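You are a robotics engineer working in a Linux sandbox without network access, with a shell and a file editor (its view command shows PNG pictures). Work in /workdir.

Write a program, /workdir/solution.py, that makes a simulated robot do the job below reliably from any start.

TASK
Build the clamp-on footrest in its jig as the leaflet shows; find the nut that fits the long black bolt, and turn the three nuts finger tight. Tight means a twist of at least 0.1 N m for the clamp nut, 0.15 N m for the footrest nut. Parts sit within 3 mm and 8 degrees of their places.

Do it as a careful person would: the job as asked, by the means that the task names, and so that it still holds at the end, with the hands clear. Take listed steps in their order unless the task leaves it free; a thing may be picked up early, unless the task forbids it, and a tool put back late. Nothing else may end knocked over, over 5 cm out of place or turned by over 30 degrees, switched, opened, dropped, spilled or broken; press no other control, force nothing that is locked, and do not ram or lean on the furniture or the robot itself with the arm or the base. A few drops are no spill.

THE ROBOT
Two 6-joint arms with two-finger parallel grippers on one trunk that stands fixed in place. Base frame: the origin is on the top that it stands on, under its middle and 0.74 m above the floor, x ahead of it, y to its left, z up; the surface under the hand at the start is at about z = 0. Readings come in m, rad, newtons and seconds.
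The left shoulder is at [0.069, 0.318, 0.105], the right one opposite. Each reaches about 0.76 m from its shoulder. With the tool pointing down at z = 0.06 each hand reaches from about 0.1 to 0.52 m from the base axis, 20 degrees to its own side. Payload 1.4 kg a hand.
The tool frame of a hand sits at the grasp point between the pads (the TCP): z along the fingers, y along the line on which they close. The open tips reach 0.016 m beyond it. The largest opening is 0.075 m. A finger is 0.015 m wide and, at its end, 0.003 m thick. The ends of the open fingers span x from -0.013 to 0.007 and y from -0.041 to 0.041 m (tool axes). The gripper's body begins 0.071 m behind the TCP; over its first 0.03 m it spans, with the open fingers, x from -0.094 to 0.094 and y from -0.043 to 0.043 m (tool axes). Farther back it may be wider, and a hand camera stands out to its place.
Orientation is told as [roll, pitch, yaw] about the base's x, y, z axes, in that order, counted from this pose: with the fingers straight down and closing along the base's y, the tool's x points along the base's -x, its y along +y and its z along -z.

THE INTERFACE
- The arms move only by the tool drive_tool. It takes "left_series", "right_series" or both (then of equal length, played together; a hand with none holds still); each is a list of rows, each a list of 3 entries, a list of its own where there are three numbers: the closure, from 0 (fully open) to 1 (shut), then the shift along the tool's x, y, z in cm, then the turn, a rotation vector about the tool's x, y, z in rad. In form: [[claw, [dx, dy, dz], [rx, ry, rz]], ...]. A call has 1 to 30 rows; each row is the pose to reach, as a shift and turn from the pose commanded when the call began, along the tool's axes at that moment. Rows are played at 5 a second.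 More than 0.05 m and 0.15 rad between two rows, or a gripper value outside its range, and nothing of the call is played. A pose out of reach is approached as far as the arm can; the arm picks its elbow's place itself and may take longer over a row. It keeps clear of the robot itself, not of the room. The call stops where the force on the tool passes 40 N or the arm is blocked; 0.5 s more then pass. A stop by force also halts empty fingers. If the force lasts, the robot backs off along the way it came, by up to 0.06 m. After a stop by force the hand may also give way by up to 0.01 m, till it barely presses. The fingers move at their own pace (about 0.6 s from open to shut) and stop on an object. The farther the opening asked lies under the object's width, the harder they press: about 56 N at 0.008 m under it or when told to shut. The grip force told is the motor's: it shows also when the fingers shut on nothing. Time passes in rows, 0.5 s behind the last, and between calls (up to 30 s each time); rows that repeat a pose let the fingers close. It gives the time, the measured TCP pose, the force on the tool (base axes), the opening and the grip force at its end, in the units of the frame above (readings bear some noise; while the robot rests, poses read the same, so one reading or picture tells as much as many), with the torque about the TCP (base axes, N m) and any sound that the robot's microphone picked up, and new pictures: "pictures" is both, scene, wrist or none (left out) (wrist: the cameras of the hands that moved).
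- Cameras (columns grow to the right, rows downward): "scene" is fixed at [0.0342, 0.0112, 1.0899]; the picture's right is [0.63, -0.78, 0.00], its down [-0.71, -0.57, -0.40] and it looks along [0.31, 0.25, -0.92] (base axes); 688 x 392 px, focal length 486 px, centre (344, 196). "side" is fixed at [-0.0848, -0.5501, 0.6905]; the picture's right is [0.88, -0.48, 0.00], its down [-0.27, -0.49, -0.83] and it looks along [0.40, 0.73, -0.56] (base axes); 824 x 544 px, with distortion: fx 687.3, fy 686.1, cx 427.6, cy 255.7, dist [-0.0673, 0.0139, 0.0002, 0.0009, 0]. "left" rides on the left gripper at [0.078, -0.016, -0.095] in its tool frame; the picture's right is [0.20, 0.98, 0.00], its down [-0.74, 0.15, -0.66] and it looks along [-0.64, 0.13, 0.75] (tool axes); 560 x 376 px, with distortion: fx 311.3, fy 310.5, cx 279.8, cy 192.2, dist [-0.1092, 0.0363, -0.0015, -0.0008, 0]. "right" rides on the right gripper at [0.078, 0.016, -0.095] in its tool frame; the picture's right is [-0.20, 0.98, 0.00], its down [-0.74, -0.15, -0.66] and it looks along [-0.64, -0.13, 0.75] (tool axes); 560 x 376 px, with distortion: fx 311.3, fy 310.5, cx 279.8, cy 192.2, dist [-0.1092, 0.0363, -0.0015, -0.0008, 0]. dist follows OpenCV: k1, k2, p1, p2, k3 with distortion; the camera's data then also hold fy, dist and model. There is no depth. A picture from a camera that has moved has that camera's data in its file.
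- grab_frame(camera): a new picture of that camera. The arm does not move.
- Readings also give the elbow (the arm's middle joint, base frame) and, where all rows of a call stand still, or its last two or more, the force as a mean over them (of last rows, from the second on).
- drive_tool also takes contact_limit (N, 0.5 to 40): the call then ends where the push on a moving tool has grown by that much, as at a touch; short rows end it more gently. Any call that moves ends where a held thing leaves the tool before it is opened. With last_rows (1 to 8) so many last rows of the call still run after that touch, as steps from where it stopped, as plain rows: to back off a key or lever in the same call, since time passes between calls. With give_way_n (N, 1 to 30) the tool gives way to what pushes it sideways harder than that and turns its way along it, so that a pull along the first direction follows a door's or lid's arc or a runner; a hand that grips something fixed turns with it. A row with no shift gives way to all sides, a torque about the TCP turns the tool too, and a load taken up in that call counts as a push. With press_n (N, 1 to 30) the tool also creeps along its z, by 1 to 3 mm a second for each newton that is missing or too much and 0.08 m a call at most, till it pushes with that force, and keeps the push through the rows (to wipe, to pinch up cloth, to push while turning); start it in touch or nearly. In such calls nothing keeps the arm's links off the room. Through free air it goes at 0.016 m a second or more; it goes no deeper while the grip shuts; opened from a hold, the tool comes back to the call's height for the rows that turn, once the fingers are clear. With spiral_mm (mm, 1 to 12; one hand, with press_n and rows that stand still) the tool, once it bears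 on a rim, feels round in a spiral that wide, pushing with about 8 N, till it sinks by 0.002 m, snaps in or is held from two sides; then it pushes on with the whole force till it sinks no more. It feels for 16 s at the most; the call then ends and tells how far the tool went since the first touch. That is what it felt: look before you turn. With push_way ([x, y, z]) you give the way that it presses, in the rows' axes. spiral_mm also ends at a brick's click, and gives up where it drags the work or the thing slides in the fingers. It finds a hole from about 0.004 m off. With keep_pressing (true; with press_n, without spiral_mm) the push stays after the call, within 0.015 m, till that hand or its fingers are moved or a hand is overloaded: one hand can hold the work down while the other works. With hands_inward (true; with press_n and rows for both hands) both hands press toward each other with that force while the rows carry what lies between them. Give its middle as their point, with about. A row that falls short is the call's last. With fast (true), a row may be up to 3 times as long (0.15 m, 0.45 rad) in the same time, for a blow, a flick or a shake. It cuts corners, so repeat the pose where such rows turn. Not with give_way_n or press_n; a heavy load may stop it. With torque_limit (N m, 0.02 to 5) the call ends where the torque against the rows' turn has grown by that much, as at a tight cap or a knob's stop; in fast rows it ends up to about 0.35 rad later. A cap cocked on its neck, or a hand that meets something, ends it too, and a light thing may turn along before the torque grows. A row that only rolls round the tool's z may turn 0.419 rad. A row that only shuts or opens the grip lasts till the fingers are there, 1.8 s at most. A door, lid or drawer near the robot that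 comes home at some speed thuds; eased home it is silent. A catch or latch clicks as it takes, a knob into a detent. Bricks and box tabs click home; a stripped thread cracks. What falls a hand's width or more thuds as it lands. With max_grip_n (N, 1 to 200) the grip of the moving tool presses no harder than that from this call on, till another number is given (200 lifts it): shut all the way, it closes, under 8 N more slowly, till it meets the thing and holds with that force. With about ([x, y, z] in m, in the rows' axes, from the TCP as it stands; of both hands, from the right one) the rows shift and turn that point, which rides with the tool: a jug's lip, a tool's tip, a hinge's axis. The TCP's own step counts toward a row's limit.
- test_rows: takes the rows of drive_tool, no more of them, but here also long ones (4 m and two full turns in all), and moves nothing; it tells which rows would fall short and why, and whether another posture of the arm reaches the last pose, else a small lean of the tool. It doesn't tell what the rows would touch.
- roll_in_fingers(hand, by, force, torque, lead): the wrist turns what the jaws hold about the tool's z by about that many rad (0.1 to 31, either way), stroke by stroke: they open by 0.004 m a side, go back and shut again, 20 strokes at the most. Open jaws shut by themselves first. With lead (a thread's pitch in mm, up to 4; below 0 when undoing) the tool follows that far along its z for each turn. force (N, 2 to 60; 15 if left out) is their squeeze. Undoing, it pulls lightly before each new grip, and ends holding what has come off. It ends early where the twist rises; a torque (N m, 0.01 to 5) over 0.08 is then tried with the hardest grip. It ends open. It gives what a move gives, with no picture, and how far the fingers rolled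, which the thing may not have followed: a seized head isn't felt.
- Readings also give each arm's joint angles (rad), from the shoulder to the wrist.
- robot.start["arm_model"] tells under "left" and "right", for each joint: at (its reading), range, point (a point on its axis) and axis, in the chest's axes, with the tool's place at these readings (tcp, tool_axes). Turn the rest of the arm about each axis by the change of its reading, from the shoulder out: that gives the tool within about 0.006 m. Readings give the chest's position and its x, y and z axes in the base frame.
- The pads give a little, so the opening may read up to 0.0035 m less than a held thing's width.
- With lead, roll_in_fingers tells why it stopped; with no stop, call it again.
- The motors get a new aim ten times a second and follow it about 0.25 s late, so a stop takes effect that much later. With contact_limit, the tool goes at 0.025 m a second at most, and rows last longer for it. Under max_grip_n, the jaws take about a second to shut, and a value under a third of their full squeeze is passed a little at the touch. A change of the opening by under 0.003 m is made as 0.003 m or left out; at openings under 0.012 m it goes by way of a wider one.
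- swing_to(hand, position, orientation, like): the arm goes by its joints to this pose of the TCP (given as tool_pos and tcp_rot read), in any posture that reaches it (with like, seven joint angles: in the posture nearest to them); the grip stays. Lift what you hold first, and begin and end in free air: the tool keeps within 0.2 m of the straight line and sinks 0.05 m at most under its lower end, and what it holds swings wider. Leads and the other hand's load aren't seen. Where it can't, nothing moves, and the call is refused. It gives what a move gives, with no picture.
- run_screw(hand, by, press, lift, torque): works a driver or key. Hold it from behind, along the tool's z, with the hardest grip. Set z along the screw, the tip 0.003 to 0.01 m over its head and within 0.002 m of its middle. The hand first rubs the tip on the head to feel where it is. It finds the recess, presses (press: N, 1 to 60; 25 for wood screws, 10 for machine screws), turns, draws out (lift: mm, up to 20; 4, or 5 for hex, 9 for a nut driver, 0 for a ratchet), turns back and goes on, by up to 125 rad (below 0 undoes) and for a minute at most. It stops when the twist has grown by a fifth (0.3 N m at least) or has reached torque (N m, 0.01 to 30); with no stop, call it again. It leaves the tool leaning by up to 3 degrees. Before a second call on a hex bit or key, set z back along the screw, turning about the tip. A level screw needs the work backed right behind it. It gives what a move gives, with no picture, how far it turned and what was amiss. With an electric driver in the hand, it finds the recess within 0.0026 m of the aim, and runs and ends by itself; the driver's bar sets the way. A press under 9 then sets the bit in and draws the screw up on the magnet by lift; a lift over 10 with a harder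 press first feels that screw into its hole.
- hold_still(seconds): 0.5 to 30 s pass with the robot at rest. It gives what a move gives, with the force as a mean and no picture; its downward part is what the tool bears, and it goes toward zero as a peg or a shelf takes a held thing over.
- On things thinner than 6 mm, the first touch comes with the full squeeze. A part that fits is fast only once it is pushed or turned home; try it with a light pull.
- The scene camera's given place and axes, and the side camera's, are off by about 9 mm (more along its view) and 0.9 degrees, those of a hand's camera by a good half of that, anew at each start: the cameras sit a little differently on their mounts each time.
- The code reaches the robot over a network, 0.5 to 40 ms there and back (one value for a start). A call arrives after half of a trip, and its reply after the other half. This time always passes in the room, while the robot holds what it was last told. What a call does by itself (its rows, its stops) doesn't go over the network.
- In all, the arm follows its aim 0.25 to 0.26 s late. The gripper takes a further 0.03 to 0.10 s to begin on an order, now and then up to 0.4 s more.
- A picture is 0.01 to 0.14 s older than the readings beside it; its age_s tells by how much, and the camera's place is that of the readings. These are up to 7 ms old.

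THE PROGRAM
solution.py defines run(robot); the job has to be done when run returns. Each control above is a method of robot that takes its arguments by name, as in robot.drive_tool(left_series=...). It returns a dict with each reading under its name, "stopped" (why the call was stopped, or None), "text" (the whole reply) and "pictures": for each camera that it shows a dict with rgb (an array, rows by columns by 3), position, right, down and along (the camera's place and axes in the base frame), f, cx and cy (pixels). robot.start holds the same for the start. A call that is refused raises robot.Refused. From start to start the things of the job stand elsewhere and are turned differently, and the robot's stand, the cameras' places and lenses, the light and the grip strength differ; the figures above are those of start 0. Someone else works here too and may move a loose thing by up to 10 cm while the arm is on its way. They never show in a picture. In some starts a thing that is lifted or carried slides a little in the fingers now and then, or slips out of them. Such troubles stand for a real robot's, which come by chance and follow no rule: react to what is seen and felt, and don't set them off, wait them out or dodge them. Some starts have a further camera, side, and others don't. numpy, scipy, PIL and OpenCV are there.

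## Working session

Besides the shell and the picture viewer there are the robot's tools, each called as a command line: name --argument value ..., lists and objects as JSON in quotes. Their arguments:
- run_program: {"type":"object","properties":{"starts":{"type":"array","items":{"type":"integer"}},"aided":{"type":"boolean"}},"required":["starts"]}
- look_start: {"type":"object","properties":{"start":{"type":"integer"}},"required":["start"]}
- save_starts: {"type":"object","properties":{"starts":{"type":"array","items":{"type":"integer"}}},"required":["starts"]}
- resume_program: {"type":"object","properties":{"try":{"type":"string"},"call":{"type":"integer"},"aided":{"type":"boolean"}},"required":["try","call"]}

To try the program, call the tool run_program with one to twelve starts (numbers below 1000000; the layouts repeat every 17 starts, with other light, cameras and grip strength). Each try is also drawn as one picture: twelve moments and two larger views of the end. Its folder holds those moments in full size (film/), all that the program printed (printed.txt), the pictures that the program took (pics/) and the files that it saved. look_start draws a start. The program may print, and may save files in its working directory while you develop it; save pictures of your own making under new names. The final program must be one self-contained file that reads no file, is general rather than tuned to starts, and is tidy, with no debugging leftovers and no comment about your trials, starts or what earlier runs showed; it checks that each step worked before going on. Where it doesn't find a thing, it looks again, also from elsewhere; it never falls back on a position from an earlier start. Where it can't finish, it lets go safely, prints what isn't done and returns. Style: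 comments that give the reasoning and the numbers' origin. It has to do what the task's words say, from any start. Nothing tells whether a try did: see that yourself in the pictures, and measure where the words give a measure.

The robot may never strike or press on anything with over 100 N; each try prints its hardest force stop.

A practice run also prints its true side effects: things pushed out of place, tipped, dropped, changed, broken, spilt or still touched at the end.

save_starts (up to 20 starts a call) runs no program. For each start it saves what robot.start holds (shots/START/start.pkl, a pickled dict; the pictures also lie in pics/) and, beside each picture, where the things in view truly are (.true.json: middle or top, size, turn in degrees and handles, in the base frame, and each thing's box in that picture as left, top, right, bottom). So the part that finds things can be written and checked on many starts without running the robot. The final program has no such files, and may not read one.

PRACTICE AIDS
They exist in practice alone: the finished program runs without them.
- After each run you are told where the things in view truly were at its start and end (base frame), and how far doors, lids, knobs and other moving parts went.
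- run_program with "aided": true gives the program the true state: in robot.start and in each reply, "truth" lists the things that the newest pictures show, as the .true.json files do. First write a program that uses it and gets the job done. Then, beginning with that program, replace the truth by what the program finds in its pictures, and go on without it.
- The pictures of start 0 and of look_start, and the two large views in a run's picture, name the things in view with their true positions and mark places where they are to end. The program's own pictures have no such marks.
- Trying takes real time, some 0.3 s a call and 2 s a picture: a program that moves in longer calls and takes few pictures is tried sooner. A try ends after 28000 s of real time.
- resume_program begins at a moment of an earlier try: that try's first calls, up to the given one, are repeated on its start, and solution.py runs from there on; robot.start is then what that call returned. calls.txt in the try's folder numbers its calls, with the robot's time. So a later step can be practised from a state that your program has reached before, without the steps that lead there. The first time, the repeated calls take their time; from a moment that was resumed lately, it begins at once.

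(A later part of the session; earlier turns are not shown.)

View /workdir/v/a.png

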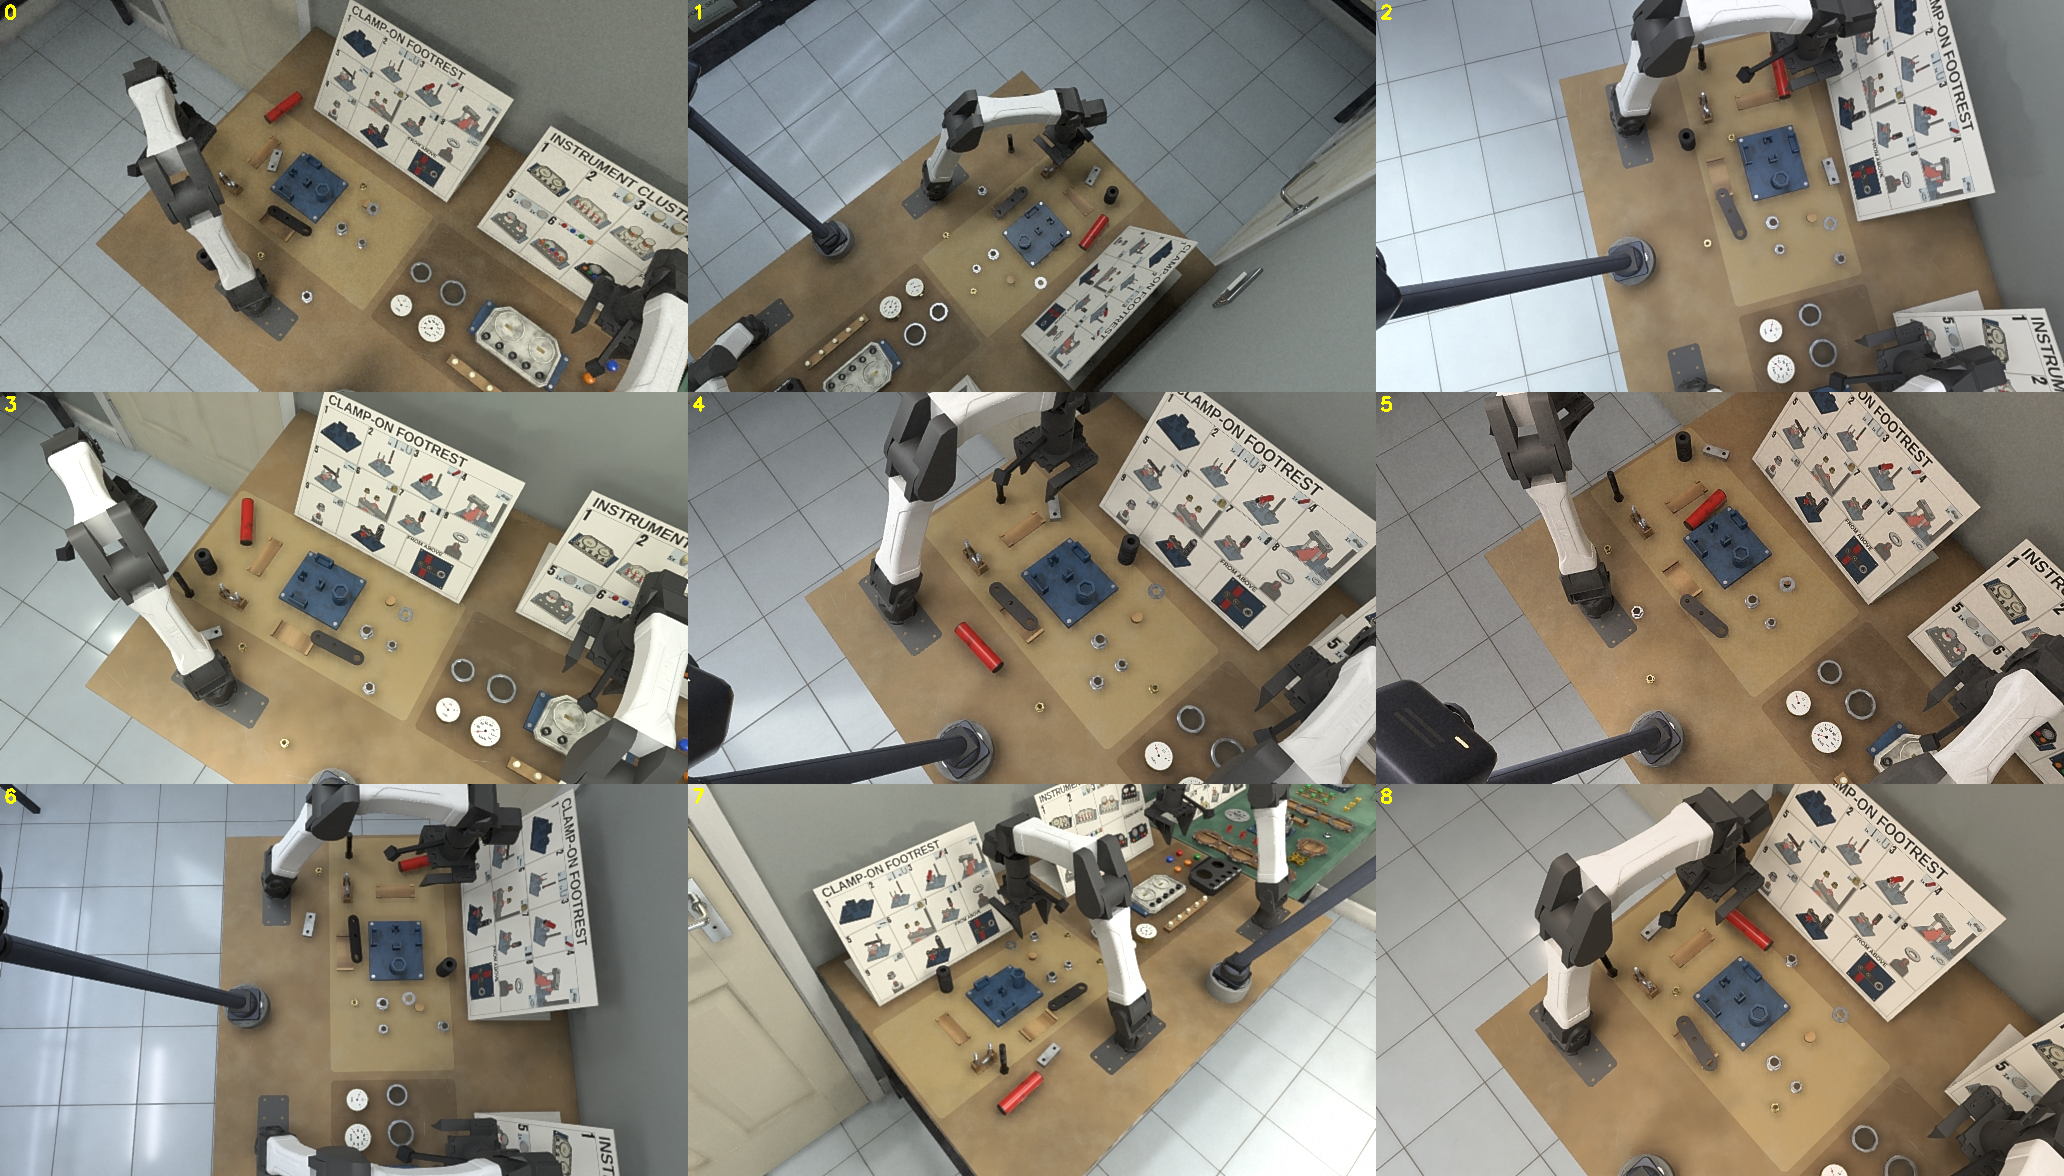

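View /workdir/v/b.png

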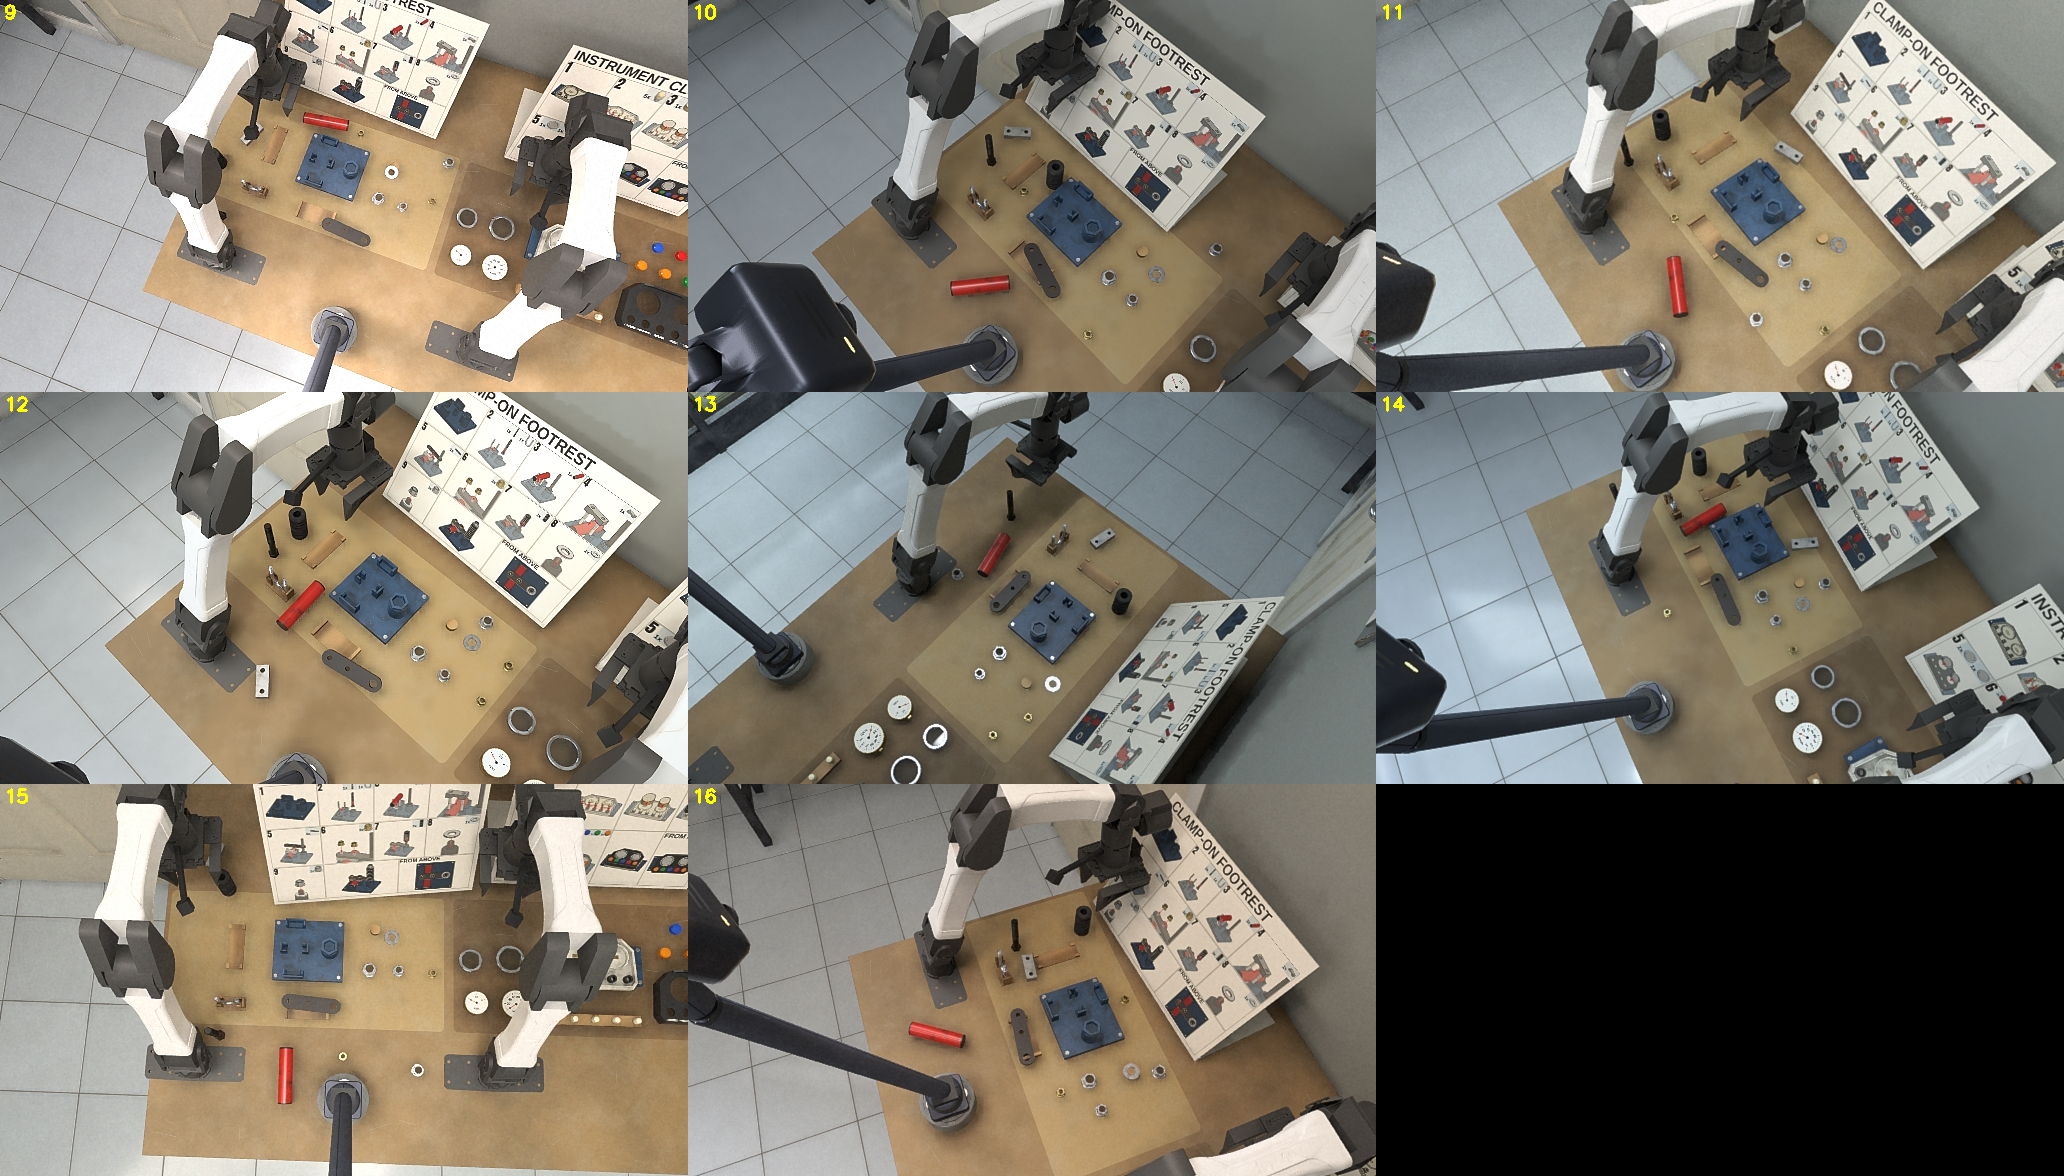

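```bash
cd /workdir; cat > truthtab.py <<'E'
import json,glob,pickle
from collections import defaultdict
T=defaultdict(list)
for s in range(17):
    seen={}
    for c in ['scene','side','left','right']:
        for t in json.load(open(f'shots/{s}/pics/000_{c}.true.json'))['things']:
            seen[(t['name'],tuple(t['centre']))]=t
    for t in seen.values(): T[t['name']].append((s,t))
for n,l in T.items():
    if not any(k in n for k in ['clamp','foot','crash','nut','jig','leaf']): print('other',n,len(l)); continue
    print(n)
    for s,t in l: print('  ',s,t['centre'],t['size'],t['yaw'],t['tilt'],t['foot_top_z'],{k:v for k,v in t.items() if k not in('name','centre','size','yaw','tilt','foot_top_z','box')} or '')
for s in range(17):
    S=pickle.load(open(f'shots/{s}/start.pkl','rb'))
    print(s,S['left_tool_pos'],S['left_tcp_rot'],S['right_tool_pos'],S['chest position'],S['pictures']['scene']['position'],S['pictures']['scene']['f'],S['pictures']['scene']['rgb'].shape,S['pictures']['left']['f'],S['pictures']['left']['rgb'].shape, S['pictures']['side']['position'])
E
python3 truthtab.py
```

```text
clamp u-bolt
   0 [0.233, 0.535, 0.033] [0.046, 0.008, 0.061] -90.0 0 [0.003, 0.064] 
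   1 [0.233, 0.585, 0.033] [0.046, 0.008, 0.061] -90.0 0 [0.003, 0.064] 
   2 [0.233, 0.285, 0.033] [0.046, 0.008, 0.061] -90.0 0 [0.003, 0.064] 
   3 [0.233, 0.385, 0.033] [0.046, 0.008, 0.061] -90.0 0 [0.003, 0.064] 
   4 [0.233, 0.285, 0.033] [0.046, 0.008, 0.061] -90.0 0 [0.003, 0.064] 
   5 [0.233, 0.385, 0.033] [0.046, 0.008, 0.061] -90.0 0 [0.003, 0.064] 
   6 [0.233, 0.285, 0.033] [0.046, 0.008, 0.061] -90.0 0 [0.003, 0.064] 
   7 [0.233, 0.585, 0.033] [0.046, 0.008, 0.061] -90.0 0 [0.003, 0.064] 
   8 [0.233, 0.285, 0.033] [0.046, 0.008, 0.061] -90.0 0 [0.003, 0.064] 
   9 [0.233, 0.285, 0.033] [0.046, 0.008, 0.061] -90.0 0 [0.003, 0.064] 
   10 [0.183, 0.235, 0.033] [0.046, 0.008, 0.061] -90.0 0 [0.003, 0.064] 
   11 [0.233, 0.285, 0.033] [0.046, 0.008, 0.061] -90.0 0 [0.003, 0.064] 
   12 [0.233, 0.285, 0.033] [0.046, 0.008, 0.061] -90.0 0 [0.003, 0.064] 
   13 [0.233, 0.585, 0.033] [0.046, 0.008, 0.061] -90.0 0 [0.003, 0.064] 
   14 [0.233, 0.385, 0.033] [0.046, 0.008, 0.061] -90.0 0 [0.003, 0.064] 
   15 [0.183, 0.235, 0.033] [0.046, 0.008, 0.061] -90.0 0 [0.003, 0.064] 
   16 [0.183, 0.235, 0.033] [0.046, 0.008, 0.061] -90.0 0 [0.003, 0.064] 
long black footrest bolt
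   0 [0.169, 0.578, 0.053] [0.019, 0.022, 0.105] -84.0 0 [0.0, 0.105] 
   1 [0.11, 0.542, 0.053] [0.019, 0.022, 0.105] -129.0 0 [0.0, 0.105] 
   2 [0.251, 0.389, 0.053] [0.019, 0.022, 0.105] -72.0 0 [0.0, 0.105] 
   3 [0.197, 0.475, 0.053] [0.019, 0.022, 0.105] -104.0 0 [0.0, 0.105] 
   4 [0.363, 0.369, 0.053] [0.019, 0.022, 0.105] -113.0 0 [0.0, 0.105] 
   5 [0.233, 0.474, 0.053] [0.019, 0.022, 0.105] -55.0 0 [0.0, 0.105] 
   6 [0.24, 0.382, 0.053] [0.019, 0.022, 0.105] -120.0 0 [0.0, 0.105] 
   7 [0.19, 0.564, 0.053] [0.019, 0.022, 0.105] -81.0 0 [0.0, 0.105] 
   8 [0.2, 0.35, 0.053] [0.019, 0.022, 0.105] -104.0 0 [0.0, 0.105] 
   9 [0.148, 0.335, 0.053] [0.019, 0.022, 0.105] -119.0 0 [0.0, 0.105] 
   10 [0.268, 0.298, 0.053] [0.019, 0.022, 0.105] -87.0 0 [0.0, 0.105] 
   11 [0.19, 0.361, 0.053] [0.019, 0.022, 0.105] -107.0 0 [0.0, 0.105] 
   12 [0.277, 0.351, 0.053] [0.019, 0.022, 0.105] -89.0 0 [0.0, 0.105] 
   13 [0.102, 0.567, 0.053] [0.019, 0.022, 0.105] -113.0 0 [0.0, 0.105] 
   14 [0.128, 0.44, 0.053] [0.019, 0.022, 0.105] -114.0 0 [0.0, 0.105] 
   15 [0.117, 0.254, 0.053] [0.019, 0.022, 0.105] -91.0 0 [0.0, 0.105] 
   16 [0.228, 0.285, 0.053] [0.019, 0.022, 0.105] -103.0 0 [0.0, 0.105] 
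crash bar tube
   0 [0.478, 0.577, 0.014] [0.028, 0.11, 0.028] 81.0 0 [0.0, 0.028] 
   1 [0.45, 0.552, 0.014] [0.028, 0.11, 0.028] -168.0 0 [0.0, 0.028] 
   2 [0.416, 0.323, 0.014] [0.028, 0.11, 0.028] -4.0 0 [0.0, 0.028] 
   3 [0.401, 0.464, 0.014] [0.028, 0.11, 0.028] 122.0 0 [0.0, 0.028] 
   4 [0.13, 0.135, 0.014] [0.028, 0.11, 0.028] 4.0 0 [0.0, 0.028] 
   5 [0.362, 0.328, 0.014] [0.028, 0.11, 0.028] -80.0 0 [0.0, 0.028] 
   6 [0.418, 0.356, 0.014] [0.028, 0.11, 0.028] -76.0 0 [0.0, 0.028] 
   7 [0.123, 0.575, 0.014] [0.028, 0.11, 0.028] -177.0 0 [0.0, 0.028] 
   8 [0.462, 0.234, 0.014] [0.028, 0.11, 0.028] -175.0 0 [0.0, 0.028] 
   9 [0.447, 0.186, 0.014] [0.028, 0.11, 0.028] 9.0 71 [-0.004, 0.032] 
   10 [0.073, 0.109, 0.014] [0.028, 0.11, 0.028] -127.0 0 [0.0, 0.028] 
   11 [0.119, 0.081, 0.014] [0.028, 0.11, 0.028] -28.0 0 [0.0, 0.028] 
   12 [0.231, 0.226, 0.014] [0.028, 0.11, 0.028] 94.0 0 [0.0, 0.028] 
   13 [0.147, 0.463, 0.014] [0.028, 0.11, 0.028] 15.0 0 [0.0, 0.028] 
   14 [0.279, 0.323, 0.014] [0.028, 0.11, 0.028] 96.0 0 [0.0, 0.028] 
   15 [0.041, 0.116, 0.014] [0.028, 0.11, 0.028] 91.0 0 [0.0, 0.028] 
   16 [0.014, 0.14, 0.014] [0.028, 0.11, 0.028] -125.0 0 [0.0, 0.028] 
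clamp saddle
   0 [0.349, 0.494, 0.007] [0.058, 0.022, 0.014] 24.0 0 [0.0, 0.014] 
   1 [0.327, 0.663, 0.007] [0.058, 0.022, 0.014] -71.0 0 [0.0, 0.014] 
   2 [0.466, 0.082, 0.007] [0.058, 0.022, 0.014] -88.0 0 [0.0, 0.014] 
   3 [0.139, 0.384, 0.007] [0.058, 0.022, 0.014] 140.0 0 [0.0, 0.014] 
   4 [0.433, 0.28, 0.007] [0.058, 0.022, 0.014] 56.0 0 [0.0, 0.014] 
   5 [0.473, 0.432, 0.007] [0.058, 0.022, 0.014] 122.0 0 [0.0, 0.014] 
   6 [0.141, 0.199, 0.007] [0.058, 0.022, 0.014] -100.0 0 [0.0, 0.014] 
   7 [0.15, 0.468, 0.007] [0.058, 0.022, 0.014] -82.0 0 [0.0, 0.014] 
   8 [0.323, 0.368, 0.007] [0.058, 0.022, 0.014] 6.0 0 [0.0, 0.014] 
   9 [0.358, 0.345, 0.007] [0.058, 0.022, 0.014] 158.0 0 [0.0, 0.014] 
   10 [0.354, 0.31, 0.007] [0.058, 0.022, 0.014] 133.0 0 [0.0, 0.014] 
   11 [0.468, 0.18, 0.007] [0.058, 0.022, 0.014] -72.0 0 [0.0, 0.014] 
   12 [0.081, 0.172, 0.007] [0.058, 0.022, 0.014] -135.0 0 [0.0, 0.014] 
   13 [0.301, 0.663, 0.007] [0.058, 0.022, 0.014] 79.0 0 [0.0, 0.014] 
   14 [0.454, 0.169, 0.007] [0.058, 0.022, 0.014] 159.0 0 [0.0, 0.014] 
   15 [0.501, 0.292, 0.007] [0.058, 0.022, 0.014] 163.0 0 [0.0, 0.014] 
   16 [0.238, 0.226, 0.007] [0.058, 0.022, 0.014] 81.0 0 [0.0, 0.014] 
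footrest bracket
   0 [0.251, 0.362, 0.011] [0.121, 0.03, 0.006] -84.0 25 [-0.001, 0.023] 
   1 [0.233, 0.436, 0.013] [0.121, 0.03, 0.006] -88.0 0 [0.01, 0.016] 
   2 [0.231, 0.045, 0.009] [0.121, 0.03, 0.006] -79.0 6 [0.0, 0.018] 
   3 [0.252, 0.139, 0.009] [0.121, 0.03, 0.006] -87.0 6 [0.0, 0.018] 
   4 [0.231, 0.159, 0.012] [0.121, 0.03, 0.006] -84.0 7 [0.002, 0.022] 
   5 [0.215, 0.139, 0.009] [0.121, 0.03, 0.006] -78.0 6 [0.0, 0.018] 
   6 [0.251, 0.161, 0.011] [0.121, 0.03, 0.006] -86.0 34 [0.0, 0.022] 
   7 [0.241, 0.318, 0.003] [0.121, 0.03, 0.006] -94.0 0 [0.0, 0.006] 
   8 [0.229, 0.13, 0.013] [0.121, 0.03, 0.006] -99.0 0 [0.01, 0.016] 
   9 [0.211, 0.049, 0.009] [0.121, 0.03, 0.006] -94.0 6 [0.0, 0.019] 
   10 [0.178, 0.052, 0.012] [0.121, 0.03, 0.006] -108.0 7 [0.002, 0.022] 
   11 [0.242, 0.046, 0.009] [0.121, 0.03, 0.006] -76.0 6 [0.0, 0.018] 
   12 [0.204, 0.071, 0.01] [0.121, 0.03, 0.006] -79.0 32 [0.0, 0.021] 
   13 [0.235, 0.422, 0.013] [0.121, 0.03, 0.006] -89.0 0 [0.01, 0.016] 
   14 [0.239, 0.134, 0.008] [0.121, 0.03, 0.006] -94.0 5 [0.0, 0.017] 
   15 [0.186, 0.072, 0.013] [0.121, 0.03, 0.006] -95.0 0 [0.01, 0.016] 
   16 [0.171, 0.081, 0.013] [0.121, 0.03, 0.006] -98.0 0 [0.01, 0.016] 
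footrest rubber
   0 [0.063, 0.438, 0.036] [0.034, 0.034, 0.072] 130.0 0 [0.0, 0.072] 
   1 [0.407, 0.654, 0.036] [0.034, 0.034, 0.072] 130.0 0 [0.0, 0.072] 
   2 [0.177, 0.221, 0.036] [0.034, 0.034, 0.072] -83.0 0 [0.0, 0.072] 
   3 [0.267, 0.474, 0.036] [0.034, 0.034, 0.072] -94.0 0 [0.0, 0.072] 
   4 [0.471, 0.101, 0.036] [0.034, 0.034, 0.072] 73.0 0 [0.0, 0.072] 
   5 [0.414, 0.473, 0.036] [0.034, 0.034, 0.072] 4.0 0 [0.0, 0.072] 
   6 [0.459, 0.082, 0.036] [0.034, 0.034, 0.072] 153.0 0 [0.0, 0.072] 
   7 [0.461, 0.526, 0.036] [0.034, 0.034, 0.072] 162.0 0 [0.0, 0.072] 
   8 [0.465, 0.381, 0.036] [0.034, 0.034, 0.072] 129.0 0 [0.0, 0.072] 
   9 [0.265, 0.391, 0.036] [0.034, 0.034, 0.072] 131.0 0 [0.0, 0.072] 
   10 [0.33, 0.172, 0.036] [0.034, 0.034, 0.072] 145.0 0 [0.0, 0.072] 
   11 [0.285, 0.376, 0.036] [0.034, 0.034, 0.072] 148.0 0 [0.0, 0.072] 
   12 [0.347, 0.347, 0.036] [0.034, 0.034, 0.072] 85.0 0 [0.0, 0.072] 
   13 [0.436, 0.554, 0.036] [0.034, 0.034, 0.072] 122.0 0 [0.0, 0.072] 
   14 [0.333, 0.448, 0.036] [0.034, 0.034, 0.072] -110.0 0 [0.0, 0.072] 
   15 [0.429, 0.26, 0.036] [0.034, 0.034, 0.072] -136.0 0 [0.0, 0.072] 
   16 [0.379, 0.28, 0.036] [0.034, 0.034, 0.072] -165.0 0 [0.0, 0.072] 
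footrest washer
   0 [0.396, 0.224, 0.007] [0.032, 0.032, 0.003] -94.0 22 [0.0, 0.015] 
   1 [0.456, 0.351, 0.002] [0.032, 0.032, 0.003] -81.0 0 [0.0, 0.003] 
   2 [0.435, -0.028, 0.002] [0.032, 0.032, 0.003] -62.0 0 [0.0, 0.003] 
   3 [0.39, 0.053, 0.002] [0.032, 0.032, 0.003] -100.0 0 [0.0, 0.003] 
   4 [0.466, 0.011, 0.002] [0.032, 0.032, 0.003] -81.0 0 [0.0, 0.003] 
   5 [0.392, 0.087, 0.01] [0.032, 0.032, 0.003] -129.0 32 [-0.001, 0.02] 
   6 [0.375, 0.016, 0.002] [0.032, 0.032, 0.003] -87.0 0 [0.0, 0.003] 
   7 [0.47, 0.308, 0.002] [0.032, 0.032, 0.003] -119.0 0 [0.0, 0.003] 
   8 [0.475, -0.014, 0.002] [0.032, 0.032, 0.003] -97.0 0 [0.0, 0.003] 
   9 [0.382, -0.003, 0.008] [0.032, 0.032, 0.003] -90.0 27 [-0.001, 0.018] 
   10 [0.336, -0.104, 0.002] [0.032, 0.032, 0.003] -88.0 0 [0.0, 0.003] 
   11 [0.417, -0.033, 0.002] [0.032, 0.032, 0.003] -103.0 0 [0.0, 0.003] 
   12 [0.398, -0.054, 0.002] [0.032, 0.032, 0.003] -90.0 0 [0.0, 0.003] 
   13 [0.438, 0.33, 0.002] [0.032, 0.032, 0.003] -117.0 0 [0.0, 0.003] 
   14 [0.382, 0.051, 0.002] [0.032, 0.032, 0.003] -86.0 0 [0.0, 0.003] 
   15 [0.334, -0.09, 0.002] [0.032, 0.032, 0.003] -114.0 0 [0.0, 0.003] 
   16 [0.344, -0.057, 0.012] [0.032, 0.032, 0.003] -94.0 0 [0.01, 0.013] 
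clamp nut
   0 [0.146, 0.361, 0.006] [0.018, 0.018, 0.011] -118.0 0 [0.0, 0.011] 
   0 [0.431, 0.28, 0.006] [0.018, 0.018, 0.011] 36.0 0 [0.0, 0.011] 
   1 [0.355, 0.2, 0.006] [0.018, 0.018, 0.011] 100.0 0 [0.0, 0.011] 
   1 [0.186, 0.241, 0.006] [0.018, 0.018, 0.011] 103.0 0 [0.0, 0.011] 
   2 [0.274, 0.21, 0.006] [0.018, 0.018, 0.011] 7.0 0 [0.0, 0.011] 
   2 [0.165, -0.003, 0.006] [0.018, 0.018, 0.011] 143.0 0 [0.0, 0.011] 
   3 [0.155, 0.309, 0.006] [0.018, 0.018, 0.011] 24.0 0 [0.0, 0.011] 
   3 [0.038, 0.131, 0.006] [0.018, 0.018, 0.011] -94.0 0 [0.0, 0.011] 
   4 [0.329, -0.124, 0.006] [0.018, 0.018, 0.011] -173.0 0 [0.0, 0.011] 
   4 [0.149, -0.02, 0.006] [0.018, 0.018, 0.011] 33.0 0 [0.0, 0.011] 
   5 [0.144, 0.385, 0.006] [0.018, 0.018, 0.011] -47.0 0 [0.0, 0.011] 
   5 [0.055, 0.103, 0.006] [0.018, 0.018, 0.011] 19.0 0 [0.0, 0.011] 
   6 [0.164, 0.34, 0.006] [0.018, 0.018, 0.011] 40.0 0 [0.0, 0.011] 
   6 [0.247, 0.008, 0.006] [0.018, 0.018, 0.011] 46.0 0 [0.0, 0.011] 
   7 [0.268, 0.172, 0.006] [0.018, 0.018, 0.011] -163.0 0 [0.0, 0.011] 
   7 [0.394, 0.168, 0.006] [0.018, 0.018, 0.011] 97.0 0 [0.0, 0.011] 
   8 [0.269, 0.236, 0.006] [0.018, 0.018, 0.011] -27.0 0 [0.0, 0.011] 
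   8 [0.258, -0.056, 0.006] [0.018, 0.018, 0.011] 112.0 0 [0.0, 0.011] 
   9 [0.451, 0.097, 0.006] [0.018, 0.018, 0.011] -62.0 0 [0.0, 0.011] 
   9 [0.349, -0.116, 0.006] [0.018, 0.018, 0.011] 9.0 0 [0.0, 0.011] 
   10 [0.27, 0.199, 0.006] [0.018, 0.018, 0.011] 162.0 0 [0.0, 0.011] 
   10 [0.156, -0.092, 0.006] [0.018, 0.018, 0.011] -141.0 0 [0.0, 0.011] 
   11 [0.194, 0.201, 0.006] [0.018, 0.018, 0.011] -80.0 0 [0.0, 0.011] 
   11 [0.286, -0.14, 0.006] [0.018, 0.018, 0.011] -169.0 0 [0.0, 0.011] 
   12 [0.321, -0.133, 0.006] [0.018, 0.018, 0.011] -18.0 0 [0.0, 0.011] 
   12 [0.406, -0.13, 0.006] [0.018, 0.018, 0.011] 10.0 0 [0.0, 0.011] 
   13 [0.418, 0.174, 0.006] [0.018, 0.018, 0.011] 45.0 0 [0.0, 0.011] 
   13 [0.447, 0.246, 0.006] [0.018, 0.018, 0.011] 163.0 0 [0.0, 0.011] 
   14 [0.115, 0.165, 0.006] [0.018, 0.018, 0.011] 88.0 0 [0.0, 0.011] 
   14 [0.314, -0.027, 0.006] [0.018, 0.018, 0.011] 33.0 0 [0.0, 0.011] 
   15 [0.259, -0.176, 0.006] [0.018, 0.018, 0.011] 15.0 0 [0.0, 0.011] 
   15 [0.083, 0.004, 0.006] [0.018, 0.018, 0.011] 144.0 0 [0.0, 0.011] 
   16 [0.203, -0.048, 0.006] [0.018, 0.018, 0.011] -63.0 0 [0.0, 0.011] 
   16 [0.398, 0.089, 0.006] [0.018, 0.018, 0.011] -125.0 0 [0.0, 0.011] 
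footrest nut
   0 [0.139, 0.217, 0.007] [0.026, 0.026, 0.014] -51.0 0 [0.0, 0.014] 
   1 [0.151, 0.398, 0.007] [0.026, 0.026, 0.014] -30.0 0 [0.0, 0.014] 
   2 [0.434, -0.106, 0.007] [0.026, 0.026, 0.014] 32.0 0 [0.0, 0.014] 
   3 [0.213, 0.042, 0.007] [0.026, 0.026, 0.014] -10.0 0 [0.0, 0.014] 
   4 [0.257, -0.051, 0.007] [0.026, 0.026, 0.014] -105.0 0 [0.0, 0.014] 
   5 [0.113, 0.23, 0.007] [0.026, 0.026, 0.014] 171.0 0 [0.0, 0.014] 
   6 [0.454, -0.05, 0.007] [0.026, 0.026, 0.014] -17.0 0 [0.0, 0.014] 
   7 [0.451, 0.24, 0.007] [0.026, 0.026, 0.014] -169.0 0 [0.0, 0.014] 
   8 [0.482, 0.13, 0.007] [0.026, 0.026, 0.014] -38.0 0 [0.0, 0.014] 
   9 [0.453, -0.125, 0.007] [0.026, 0.026, 0.014] -40.0 0 [0.0, 0.014] 
   10 [0.457, -0.151, 0.007] [0.026, 0.026, 0.014] -95.0 0 [0.0, 0.014] 
   11 [0.2, -0.052, 0.007] [0.026, 0.026, 0.014] -62.0 0 [0.0, 0.014] 
   12 [0.447, -0.05, 0.007] [0.026, 0.026, 0.014] 163.0 0 [0.0, 0.014] 
   13 [0.116, 0.375, 0.007] [0.026, 0.026, 0.014] -175.0 0 [0.0, 0.014] 
   14 [0.448, 0.069, 0.007] [0.026, 0.026, 0.014] 66.0 0 [0.0, 0.014] 
   15 [0.061, -0.147, 0.007] [0.026, 0.026, 0.014] -57.0 0 [0.0, 0.014] 
   16 [0.396, -0.074, 0.007] [0.026, 0.026, 0.014] 104.0 0 [0.0, 0.014] 
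leaflet
   0 [0.607, -0.205, 0.133] [0.42, 0.193, 0.265] -90.0 0 [0.0, 0.265] 
   1 [0.607, -0.155, 0.133] [0.42, 0.193, 0.265] -90.0 0 [0.0, 0.265] 
   3 [0.607, -0.355, 0.133] [0.42, 0.193, 0.265] -90.0 0 [0.0, 0.265] 
   5 [0.607, -0.355, 0.133] [0.42, 0.193, 0.265] -90.0 0 [0.0, 0.265] 
   6 [0.611, 0.172, 0.133] [0.42, 0.193, 0.265] -91.0 0 [0.0, 0.265] 
   6 [0.607, -0.455, 0.133] [0.42, 0.193, 0.265] -90.0 0 [0.0, 0.265] 
   7 [0.607, -0.155, 0.133] [0.42, 0.193, 0.265] -90.0 0 [0.0, 0.265] 
   8 [0.607, -0.455, 0.133] [0.42, 0.193, 0.265] -90.0 0 [0.0, 0.265] 
   9 [0.607, -0.455, 0.133] [0.42, 0.193, 0.265] -90.0 0 [0.0, 0.265] 
   9 [0.605, 0.128, 0.133] [0.42, 0.193, 0.265] -93.0 0 [0.0, 0.265] 
   10 [0.515, 0.147, 0.133] [0.42, 0.193, 0.265] -91.0 0 [0.0, 0.265] 
   12 [0.607, -0.455, 0.133] [0.42, 0.193, 0.265] -90.0 0 [0.0, 0.265] 
   13 [0.607, -0.155, 0.133] [0.42, 0.193, 0.265] -90.0 0 [0.0, 0.265] 
   14 [0.607, -0.355, 0.133] [0.42, 0.193, 0.265] -90.0 0 [0.0, 0.265] 
   15 [0.557, -0.505, 0.133] [0.42, 0.193, 0.265] -90.0 0 [0.0, 0.265] 
   16 [0.547, 0.14, 0.133] [0.42, 0.193, 0.265] -85.0 0 [0.0, 0.265] 
   16 [0.557, -0.505, 0.133] [0.42, 0.193, 0.265] -90.0 0 [0.0, 0.265] 
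other warning bulb 21
other large bezel 16
other friction plate 4
other speedometer 15
oversize nut
   1 [0.313, 0.305, 0.008] [0.03, 0.03, 0.015] -50.0 0 [0.0, 0.015] 
   7 [0.313, 0.305, 0.008] [0.03, 0.03, 0.015] -50.0 0 [0.0, 0.015] 
other small bezel 12
other fuel gauge 10
undersize nut
   7 [0.313, 0.245, 0.007] [0.023, 0.023, 0.013] -70.0 0 [0.0, 0.013] 
   10 [0.263, -0.105, 0.007] [0.023, 0.023, 0.013] -70.0 0 [0.0, 0.013] 
   12 [0.313, -0.055, 0.007] [0.023, 0.023, 0.013] -70.0 0 [0.0, 0.013] 
   15 [0.263, -0.105, 0.007] [0.023, 0.023, 0.013] -70.0 0 [0.0, 0.013] 
   16 [0.263, -0.105, 0.007] [0.023, 0.023, 0.013] -70.0 0 [0.0, 0.013] 
0 [0.1864, 0.6298, 0.1123] [0.004, 0.009, 0.017] [0.3976, -0.2944, 0.124] [-0.0001, 0.0001, 0.105] [0.0342 0.0112 1.0899] 485.8 (392, 688, 3) 311.3 (376, 560, 3) [-0.0848 -0.5501  0.6905]
1 [0.1863, 0.6295, 0.1094] [0.003, 0.009, 0.016] [0.3979, -0.2952, 0.1221] [-0.0001, -0.0001, 0.1049] [0.6041 0.192  1.4559] 538.5 (392, 688, 3) 311.3 (376, 560, 3) [-0.185  -0.3757  0.83  ]
2 [0.3961, 0.2947, 0.118] [-0.009, 0.017, 0.003] [0.398, -0.2949, 0.1217] [-0.0002, -0.0, 0.1048] [ 0.175  -0.0355  1.0228] 468.2 (392, 688, 3) 311.3 (376, 560, 3) [-0.1201 -0.5897  1.1222]
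3 [0.1865, 0.6293, 0.1101] [0.003, 0.01, 0.017] [0.3982, -0.2953, 0.1221] [0.0001, 0.0, 0.1051] [-0.0072 -0.0357  1.0691] 538.5 (392, 688, 3) 311.3 (376, 560, 3) [-0.1312 -0.5563  0.66  ]
4 [0.3976, 0.2944, 0.1142] [-0.01, 0.012, 0.005] [0.3983, -0.2946, 0.1221] [0.0001, 0.0, 0.1049] [ 0.0283 -0.1738  0.9764] 538.5 (392, 688, 3) 311.3 (376, 560, 3) [-0.2924 -0.8304  1.4155]
5 [0.1865, 0.6298, 0.1089] [0.003, 0.01, 0.016] [0.3981, -0.2947, 0.1222] [-0.0, 0.0001, 0.105] [ 0.0473 -0.1269  1.0528] 538.5 (392, 688, 3) 311.3 (376, 560, 3) [-0.4098 -0.6256  1.5221]
6 [0.3978, 0.2942, 0.1139] [-0.012, 0.012, 0.009] [0.3986, -0.2952, 0.1215] [0.0001, 0.0001, 0.1052] [ 0.2165 -0.1432  1.0096] 429.4 (392, 688, 3) 311.3 (376, 560, 3) [-0.1573 -0.5083  0.6742]
7 [0.3975, 0.2939, 0.1142] [-0.012, 0.011, 0.005] [0.3976, -0.2957, 0.122] [-0.0, 0.0, 0.1051] [-0.1799  0.8273  0.8563] 435.9 (392, 688, 3) 311.3 (376, 560, 3) [ 0.5721 -0.4881  0.8582]
8 [0.3971, 0.2942, 0.1165] [-0.014, 0.011, 0.003] [0.398, -0.2968, 0.1232] [-0.0001, -0.0, 0.105] [ 0.1198 -0.0523  1.0213] 538.5 (392, 688, 3) 311.3 (376, 560, 3) [-0.2275 -0.5285  1.1191]
9 [0.3986, 0.2945, 0.1211] [-0.009, 0.005, 0.004] [0.3977, -0.2948, 0.1219] [-0.0001, -0.0001, 0.1051] [0.0835 0.0013 1.0078] 443.0 (392, 688, 3) 311.3 (376, 560, 3) [-0.2566 -0.3868  0.6919]
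10 [0.3974, 0.2953, 0.1167] [-0.009, 0.007, 0.005] [0.398, -0.2943, 0.1219] [0.0001, -0.0001, 0.1051] [-0.0448 -0.1503  1.0003] 538.5 (392, 688, 3) 311.3 (376, 560, 3) [-0.5191 -0.7061  0.8733]
11 [0.3979, 0.294, 0.115] [-0.01, 0.011, 0.005] [0.3989, -0.2951, 0.1218] [-0.0001, 0.0, 0.1051] [ 0.0135 -0.1953  0.9742] 538.5 (392, 688, 3) 311.3 (376, 560, 3) [-0.3365 -0.7045  0.9415]
12 [0.3947, 0.2937, 0.1165] [-0.012, 0.021, 0.002] [0.3975, -0.2946, 0.1217] [0.0, -0.0001, 0.1049] [-0.0195 -0.1123  0.9431] 538.5 (392, 688, 3) 311.3 (376, 560, 3) [ 0.5331 -0.4072  0.8017]
13 [0.0682, 0.6618, 0.0994] [-0.018, 0.009, 0.017] [0.3976, -0.2952, 0.1222] [0.0001, -0.0, 0.1051] [0.5864 0.0977 1.078 ] 529.1 (392, 688, 3) 311.3 (376, 560, 3) [-0.0894 -0.2985  0.9673]
14 [0.3975, 0.294, 0.108] [-0.012, 0.01, 0.002] [0.398, -0.2942, 0.1316] [-0.0002, -0.0001, 0.1049] [ 0.0908 -0.1429  0.996 ] 494.8 (392, 688, 3) 311.3 (376, 560, 3) [-0.0629  0.8624  0.3764]
15 [0.3982, 0.2944, 0.1292] [-0.012, 0.009, 0.003] [0.3978, -0.294, 0.1224] [0.0001, -0.0001, 0.1049] [ 0.0261 -0.0111  1.1031] 538.5 (392, 688, 3) 311.3 (376, 560, 3) [-0.3681  0.4882  0.7746]
16 [0.3972, 0.2936, 0.1151] [-0.014, 0.01, 0.002] [0.398, -0.2947, 0.1224] [0.0001, 0.0001, 0.105] [ 0.0512 -0.2981  1.0218] 538.5 (392, 688, 3) 311.3 (376, 560, 3) [-0.4636 -0.6585  1.0611]
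```

```bash
cd /workdir; cat > kin.py <<'E'
import numpy as np
from scipy.spatial.transform import Rotation as Rot
R0=np.diag([-1.,1,-1])
def rpy2R(r): return Rot.from_euler('xyz',r).as_matrix()@R0
def R2rpy(R): return Rot.from_matrix(R@R0.T).as_euler('xyz')
def rv(v): return Rot.from_rotvec(v).as_matrix()
IDX=[0,1,3,4,5,6]
class Arm:
    def __init__(s,start,hand):
        m=start['arm_model'][hand]
        s.at=np.array(m['at'])[IDX]; s.rng=np.array(m['range'])[IDX]
        c=np.array(start['chest position'])
        s.pt=np.array(m['point'])[IDX]+c; s.ax=np.array(m['axis'])[IDX]; s.ax/=np.linalg.norm(s.ax,axis=1)[:,None]
        s.tcp=np.array(m['tcp'])+c; s.R=Rot.from_matrix(np.array(m['tool_axes']).T).as_matrix()
    def fk(s,q,full=False):
        R=np.eye(3); t=np.zeros(3); P=[];A=[]
        for i in range(6):
            P.append(R@s.pt[i]+t); A.append(R@s.ax[i])
            Ri=rv(s.ax[i]*(q[i]-s.at[i]))
            t=t+R@(s.pt[i]-Ri@s.pt[i]); R=R@Ri
        p=R@s.tcp+t; Rt=R@s.R
        if full: return p,Rt,np.array(P),np.array(A)
        return p,Rt
    def jac(s,q):
        p,R,P,A=s.fk(q,True)
        return p,R,np.vstack([np.cross(A,p-P).T,A.T])
    def ik(s,p,R,q0,it=60):
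        q=np.array(q0,float)
        for _ in range(it):
            pp,RR,J=s.jac(q)
            e=np.r_[p-pp,Rot.from_matrix(R@RR.T).as_rotvec()]
            if np.abs(e).max()<1e-5: break
            dq=np.linalg.solve(J.T@J+1e-4*np.eye(6),J.T@e)
            dq*=min(1,0.4/np.abs(dq).max())
            q=np.clip(q+dq,s.rng[:,0],s.rng[:,1])
        return q,np.linalg.norm(e[:3]),np.linalg.norm(e[3:])
E
cat > t.py <<'E'
import pickle,numpy as np
from kin import *
S=pickle.load(open('shots/2/start.pkl','rb'))
a=Arm(S,'left'); print(a.fk(a.at)[0],R2rpy(a.fk(a.at)[1]),S['left_tcp_rot'])
print(a.pt,a.ax,a.at)
for s in range(17):
    S2=pickle.load(open(f'shots/{s}/start.pkl','rb'))
    print(s,a.fk(np.array(S2['left_joint angles'])[IDX])[0]-S2['left_tool_pos'], S2['left_joint angles'])
for z in [0.01,0.1,0.15,0.2,0.25]:
  for pitch in [0,-0.3,-0.6]:
    ok=[]
    for r in np.arange(0.0,0.75,0.01):
        q,e,er=a.ik(np.array([0.06+r,0.3,z]),rpy2R([0,pitch,0]),a.at)
        if e<1e-3 and er<1e-2: ok.append(r)
    print(z,pitch,min(ok),max(ok))
E
python3 t.py
```

```text
[0.3958 0.2947 0.1179] [-0.00882238  0.01661579  0.00337697] [-0.009, 0.017, 0.003]
[[0.0598 0.3    0.0639]
 [0.0798 0.2998 0.1048]
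 [0.1919 0.2987 0.3438]
 [0.4438 0.2963 0.3574]
 [0.4821 0.296  0.2828]
 [0.442  0.296  0.2481]] [[ 0.          0.         -1.        ]
 [ 0.00949957  0.99995488  0.        ]
 [ 0.00949957  0.99995488  0.        ]
 [ 0.00949957  0.99995488  0.        ]
 [ 0.99981873 -0.00950018 -0.01650031]
 [ 0.01660038  0.0089002   0.99982259]] [0.0096  0.43878 1.31842 1.40098 1.56172 0.01292]
0 [-0.00040081  0.0002066   0.00016075] [-1.091, 0.387, 0.0, 1.412, 1.342, 1.581, -1.073]
1 [-0.00037012  0.00010472 -0.00013826] [-1.091, 0.386, 0.0, 1.426, 1.33, 1.58, -1.075]
2 [-0.00021693  0.00028796  0.00023227] [0.009, 0.438, 0.0, 1.318, 1.401, 1.562, 0.012]
3 [-0.00016806 -0.00017199 -0.00027261] [-1.089, 0.386, 0.0, 1.424, 1.333, 1.581, -1.073]
4 [-0.00033252  0.00015497 -0.00036067] [0.009, 0.44, 0.0, 1.332, 1.382, 1.56, 0.014]
5 [-0.00048974  0.00031876 -0.00012824] [-1.091, 0.389, 0.0, 1.424, 1.33, 1.581, -1.075]
6 [-2.93427044e-04  5.44638232e-05 -1.03458032e-04] [0.009, 0.44, 0.0, 1.332, 1.381, 1.559, 0.017]
7 [-2.47795859e-04  6.32456438e-05  2.58080662e-05] [0.01, 0.438, 0.0, 1.333, 1.381, 1.559, 0.016]
8 [ 6.52708310e-05 -5.49640466e-05 -2.54589828e-04] [0.009, 0.438, 0.0, 1.325, 1.389, 1.557, 0.012]
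9 [-3.10821992e-05  3.71821048e-05 -5.34636871e-04] [0.01, 0.44, 0.0, 1.304, 1.403, 1.562, 0.014]
10 [ 0.00025464 -0.00041586 -0.0003609 ] [0.009, 0.435, 0.0, 1.328, 1.384, 1.562, 0.014]
11 [-0.00019975  0.00012511 -0.00024495] [0.01, 0.44, 0.0, 1.328, 1.384, 1.56, 0.016]
12 [7.94359274e-05 4.63835610e-04 9.10673599e-05] [0.01, 0.436, 0.0, 1.328, 1.396, 1.559, 0.012]
13 [-4.22552025e-04 -6.70092084e-05 -4.91186839e-04] [-1.426, 0.384, 0.0, 1.47, 1.307, 1.576, -1.407]
14 [-0.00054654  0.00014231 -0.00049165] [0.01, 0.438, 0.0, 1.36, 1.356, 1.559, 0.012]
15 [-8.34680464e-04  7.58541265e-05 -1.90600986e-04] [0.009, 0.443, 0.0, 1.267, 1.442, 1.559, 0.012]
16 [-0.0004414   0.00021164 -0.00052529] [0.01, 0.438, 0.0, 1.332, 1.384, 1.557, 0.012]
0.01 0 0.0 0.46
0.01 -0.3 0.01 0.54
0.01 -0.6 0.08 0.62
0.1 0 0.04 0.41000000000000003
0.1 -0.3 0.04 0.5
0.1 -0.6 0.04 0.58
0.15 0 0.1 0.34
0.15 -0.3 0.07 0.47000000000000003
0.15 -0.6 0.05 0.56Traceback (most recent call last):
  File "/workdir/t.py", line 15, in <module>
    print(z,pitch,min(ok),max(ok))
                  ~~~^^^^
ValueError: min() iterable argument is empty
```

```bash
cd /workdir; cat > solution.py <<'E'
import sys,os,time
sys.path.insert(0,'/workdir')
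import numpy as np
from kin import *
def run(robot):
    print(os.getcwd(), [m for m in dir(robot) if not m.startswith('_')])
    S=robot.start
    a=Arm(S,'left')
    def go(p,rpy):
        try:
            r=robot.swing_to(hand='left',position=list(p),orientation=list(rpy))
            print('cmd',p,rpy,'\n',r['text'])
        except robot.Refused as e: print('refused',p,rpy,e)
        r=robot.grab_frame(camera='left')
    # leaflet
    for p,rpy in [((0.42,0.27,0.25),(0,-0.7,0)),((0.46,0.26,0.27),(0,-0.8,0)),((0.46,0.17,0.27),(0,-0.8,-0.15)),((0.46,0.06,0.27),(0,-0.8,-0.25)),
                  ((0.45,0.06,0.19),(0,-0.8,-0.25)),((0.45,0.17,0.19),(0,-0.8,-0.15)),((0.45,0.27,0.19),(0,-0.8,0)),
                  ((0.40,0.12,0.12),(0,0,-0.3)),((0.40,0.12,0.08),(0,0.2,-0.3)),((0.36,0.12,0.10),(0,0.0,-0.3)),((0.33,0.07,0.10),(0,0.0,-0.6)),((0.3,0.3,0.13),(0,0,0))]:
        go(p,rpy)
    r=robot.grab_frame(camera='scene'); print(r)
E
```

```text
(no output)
```

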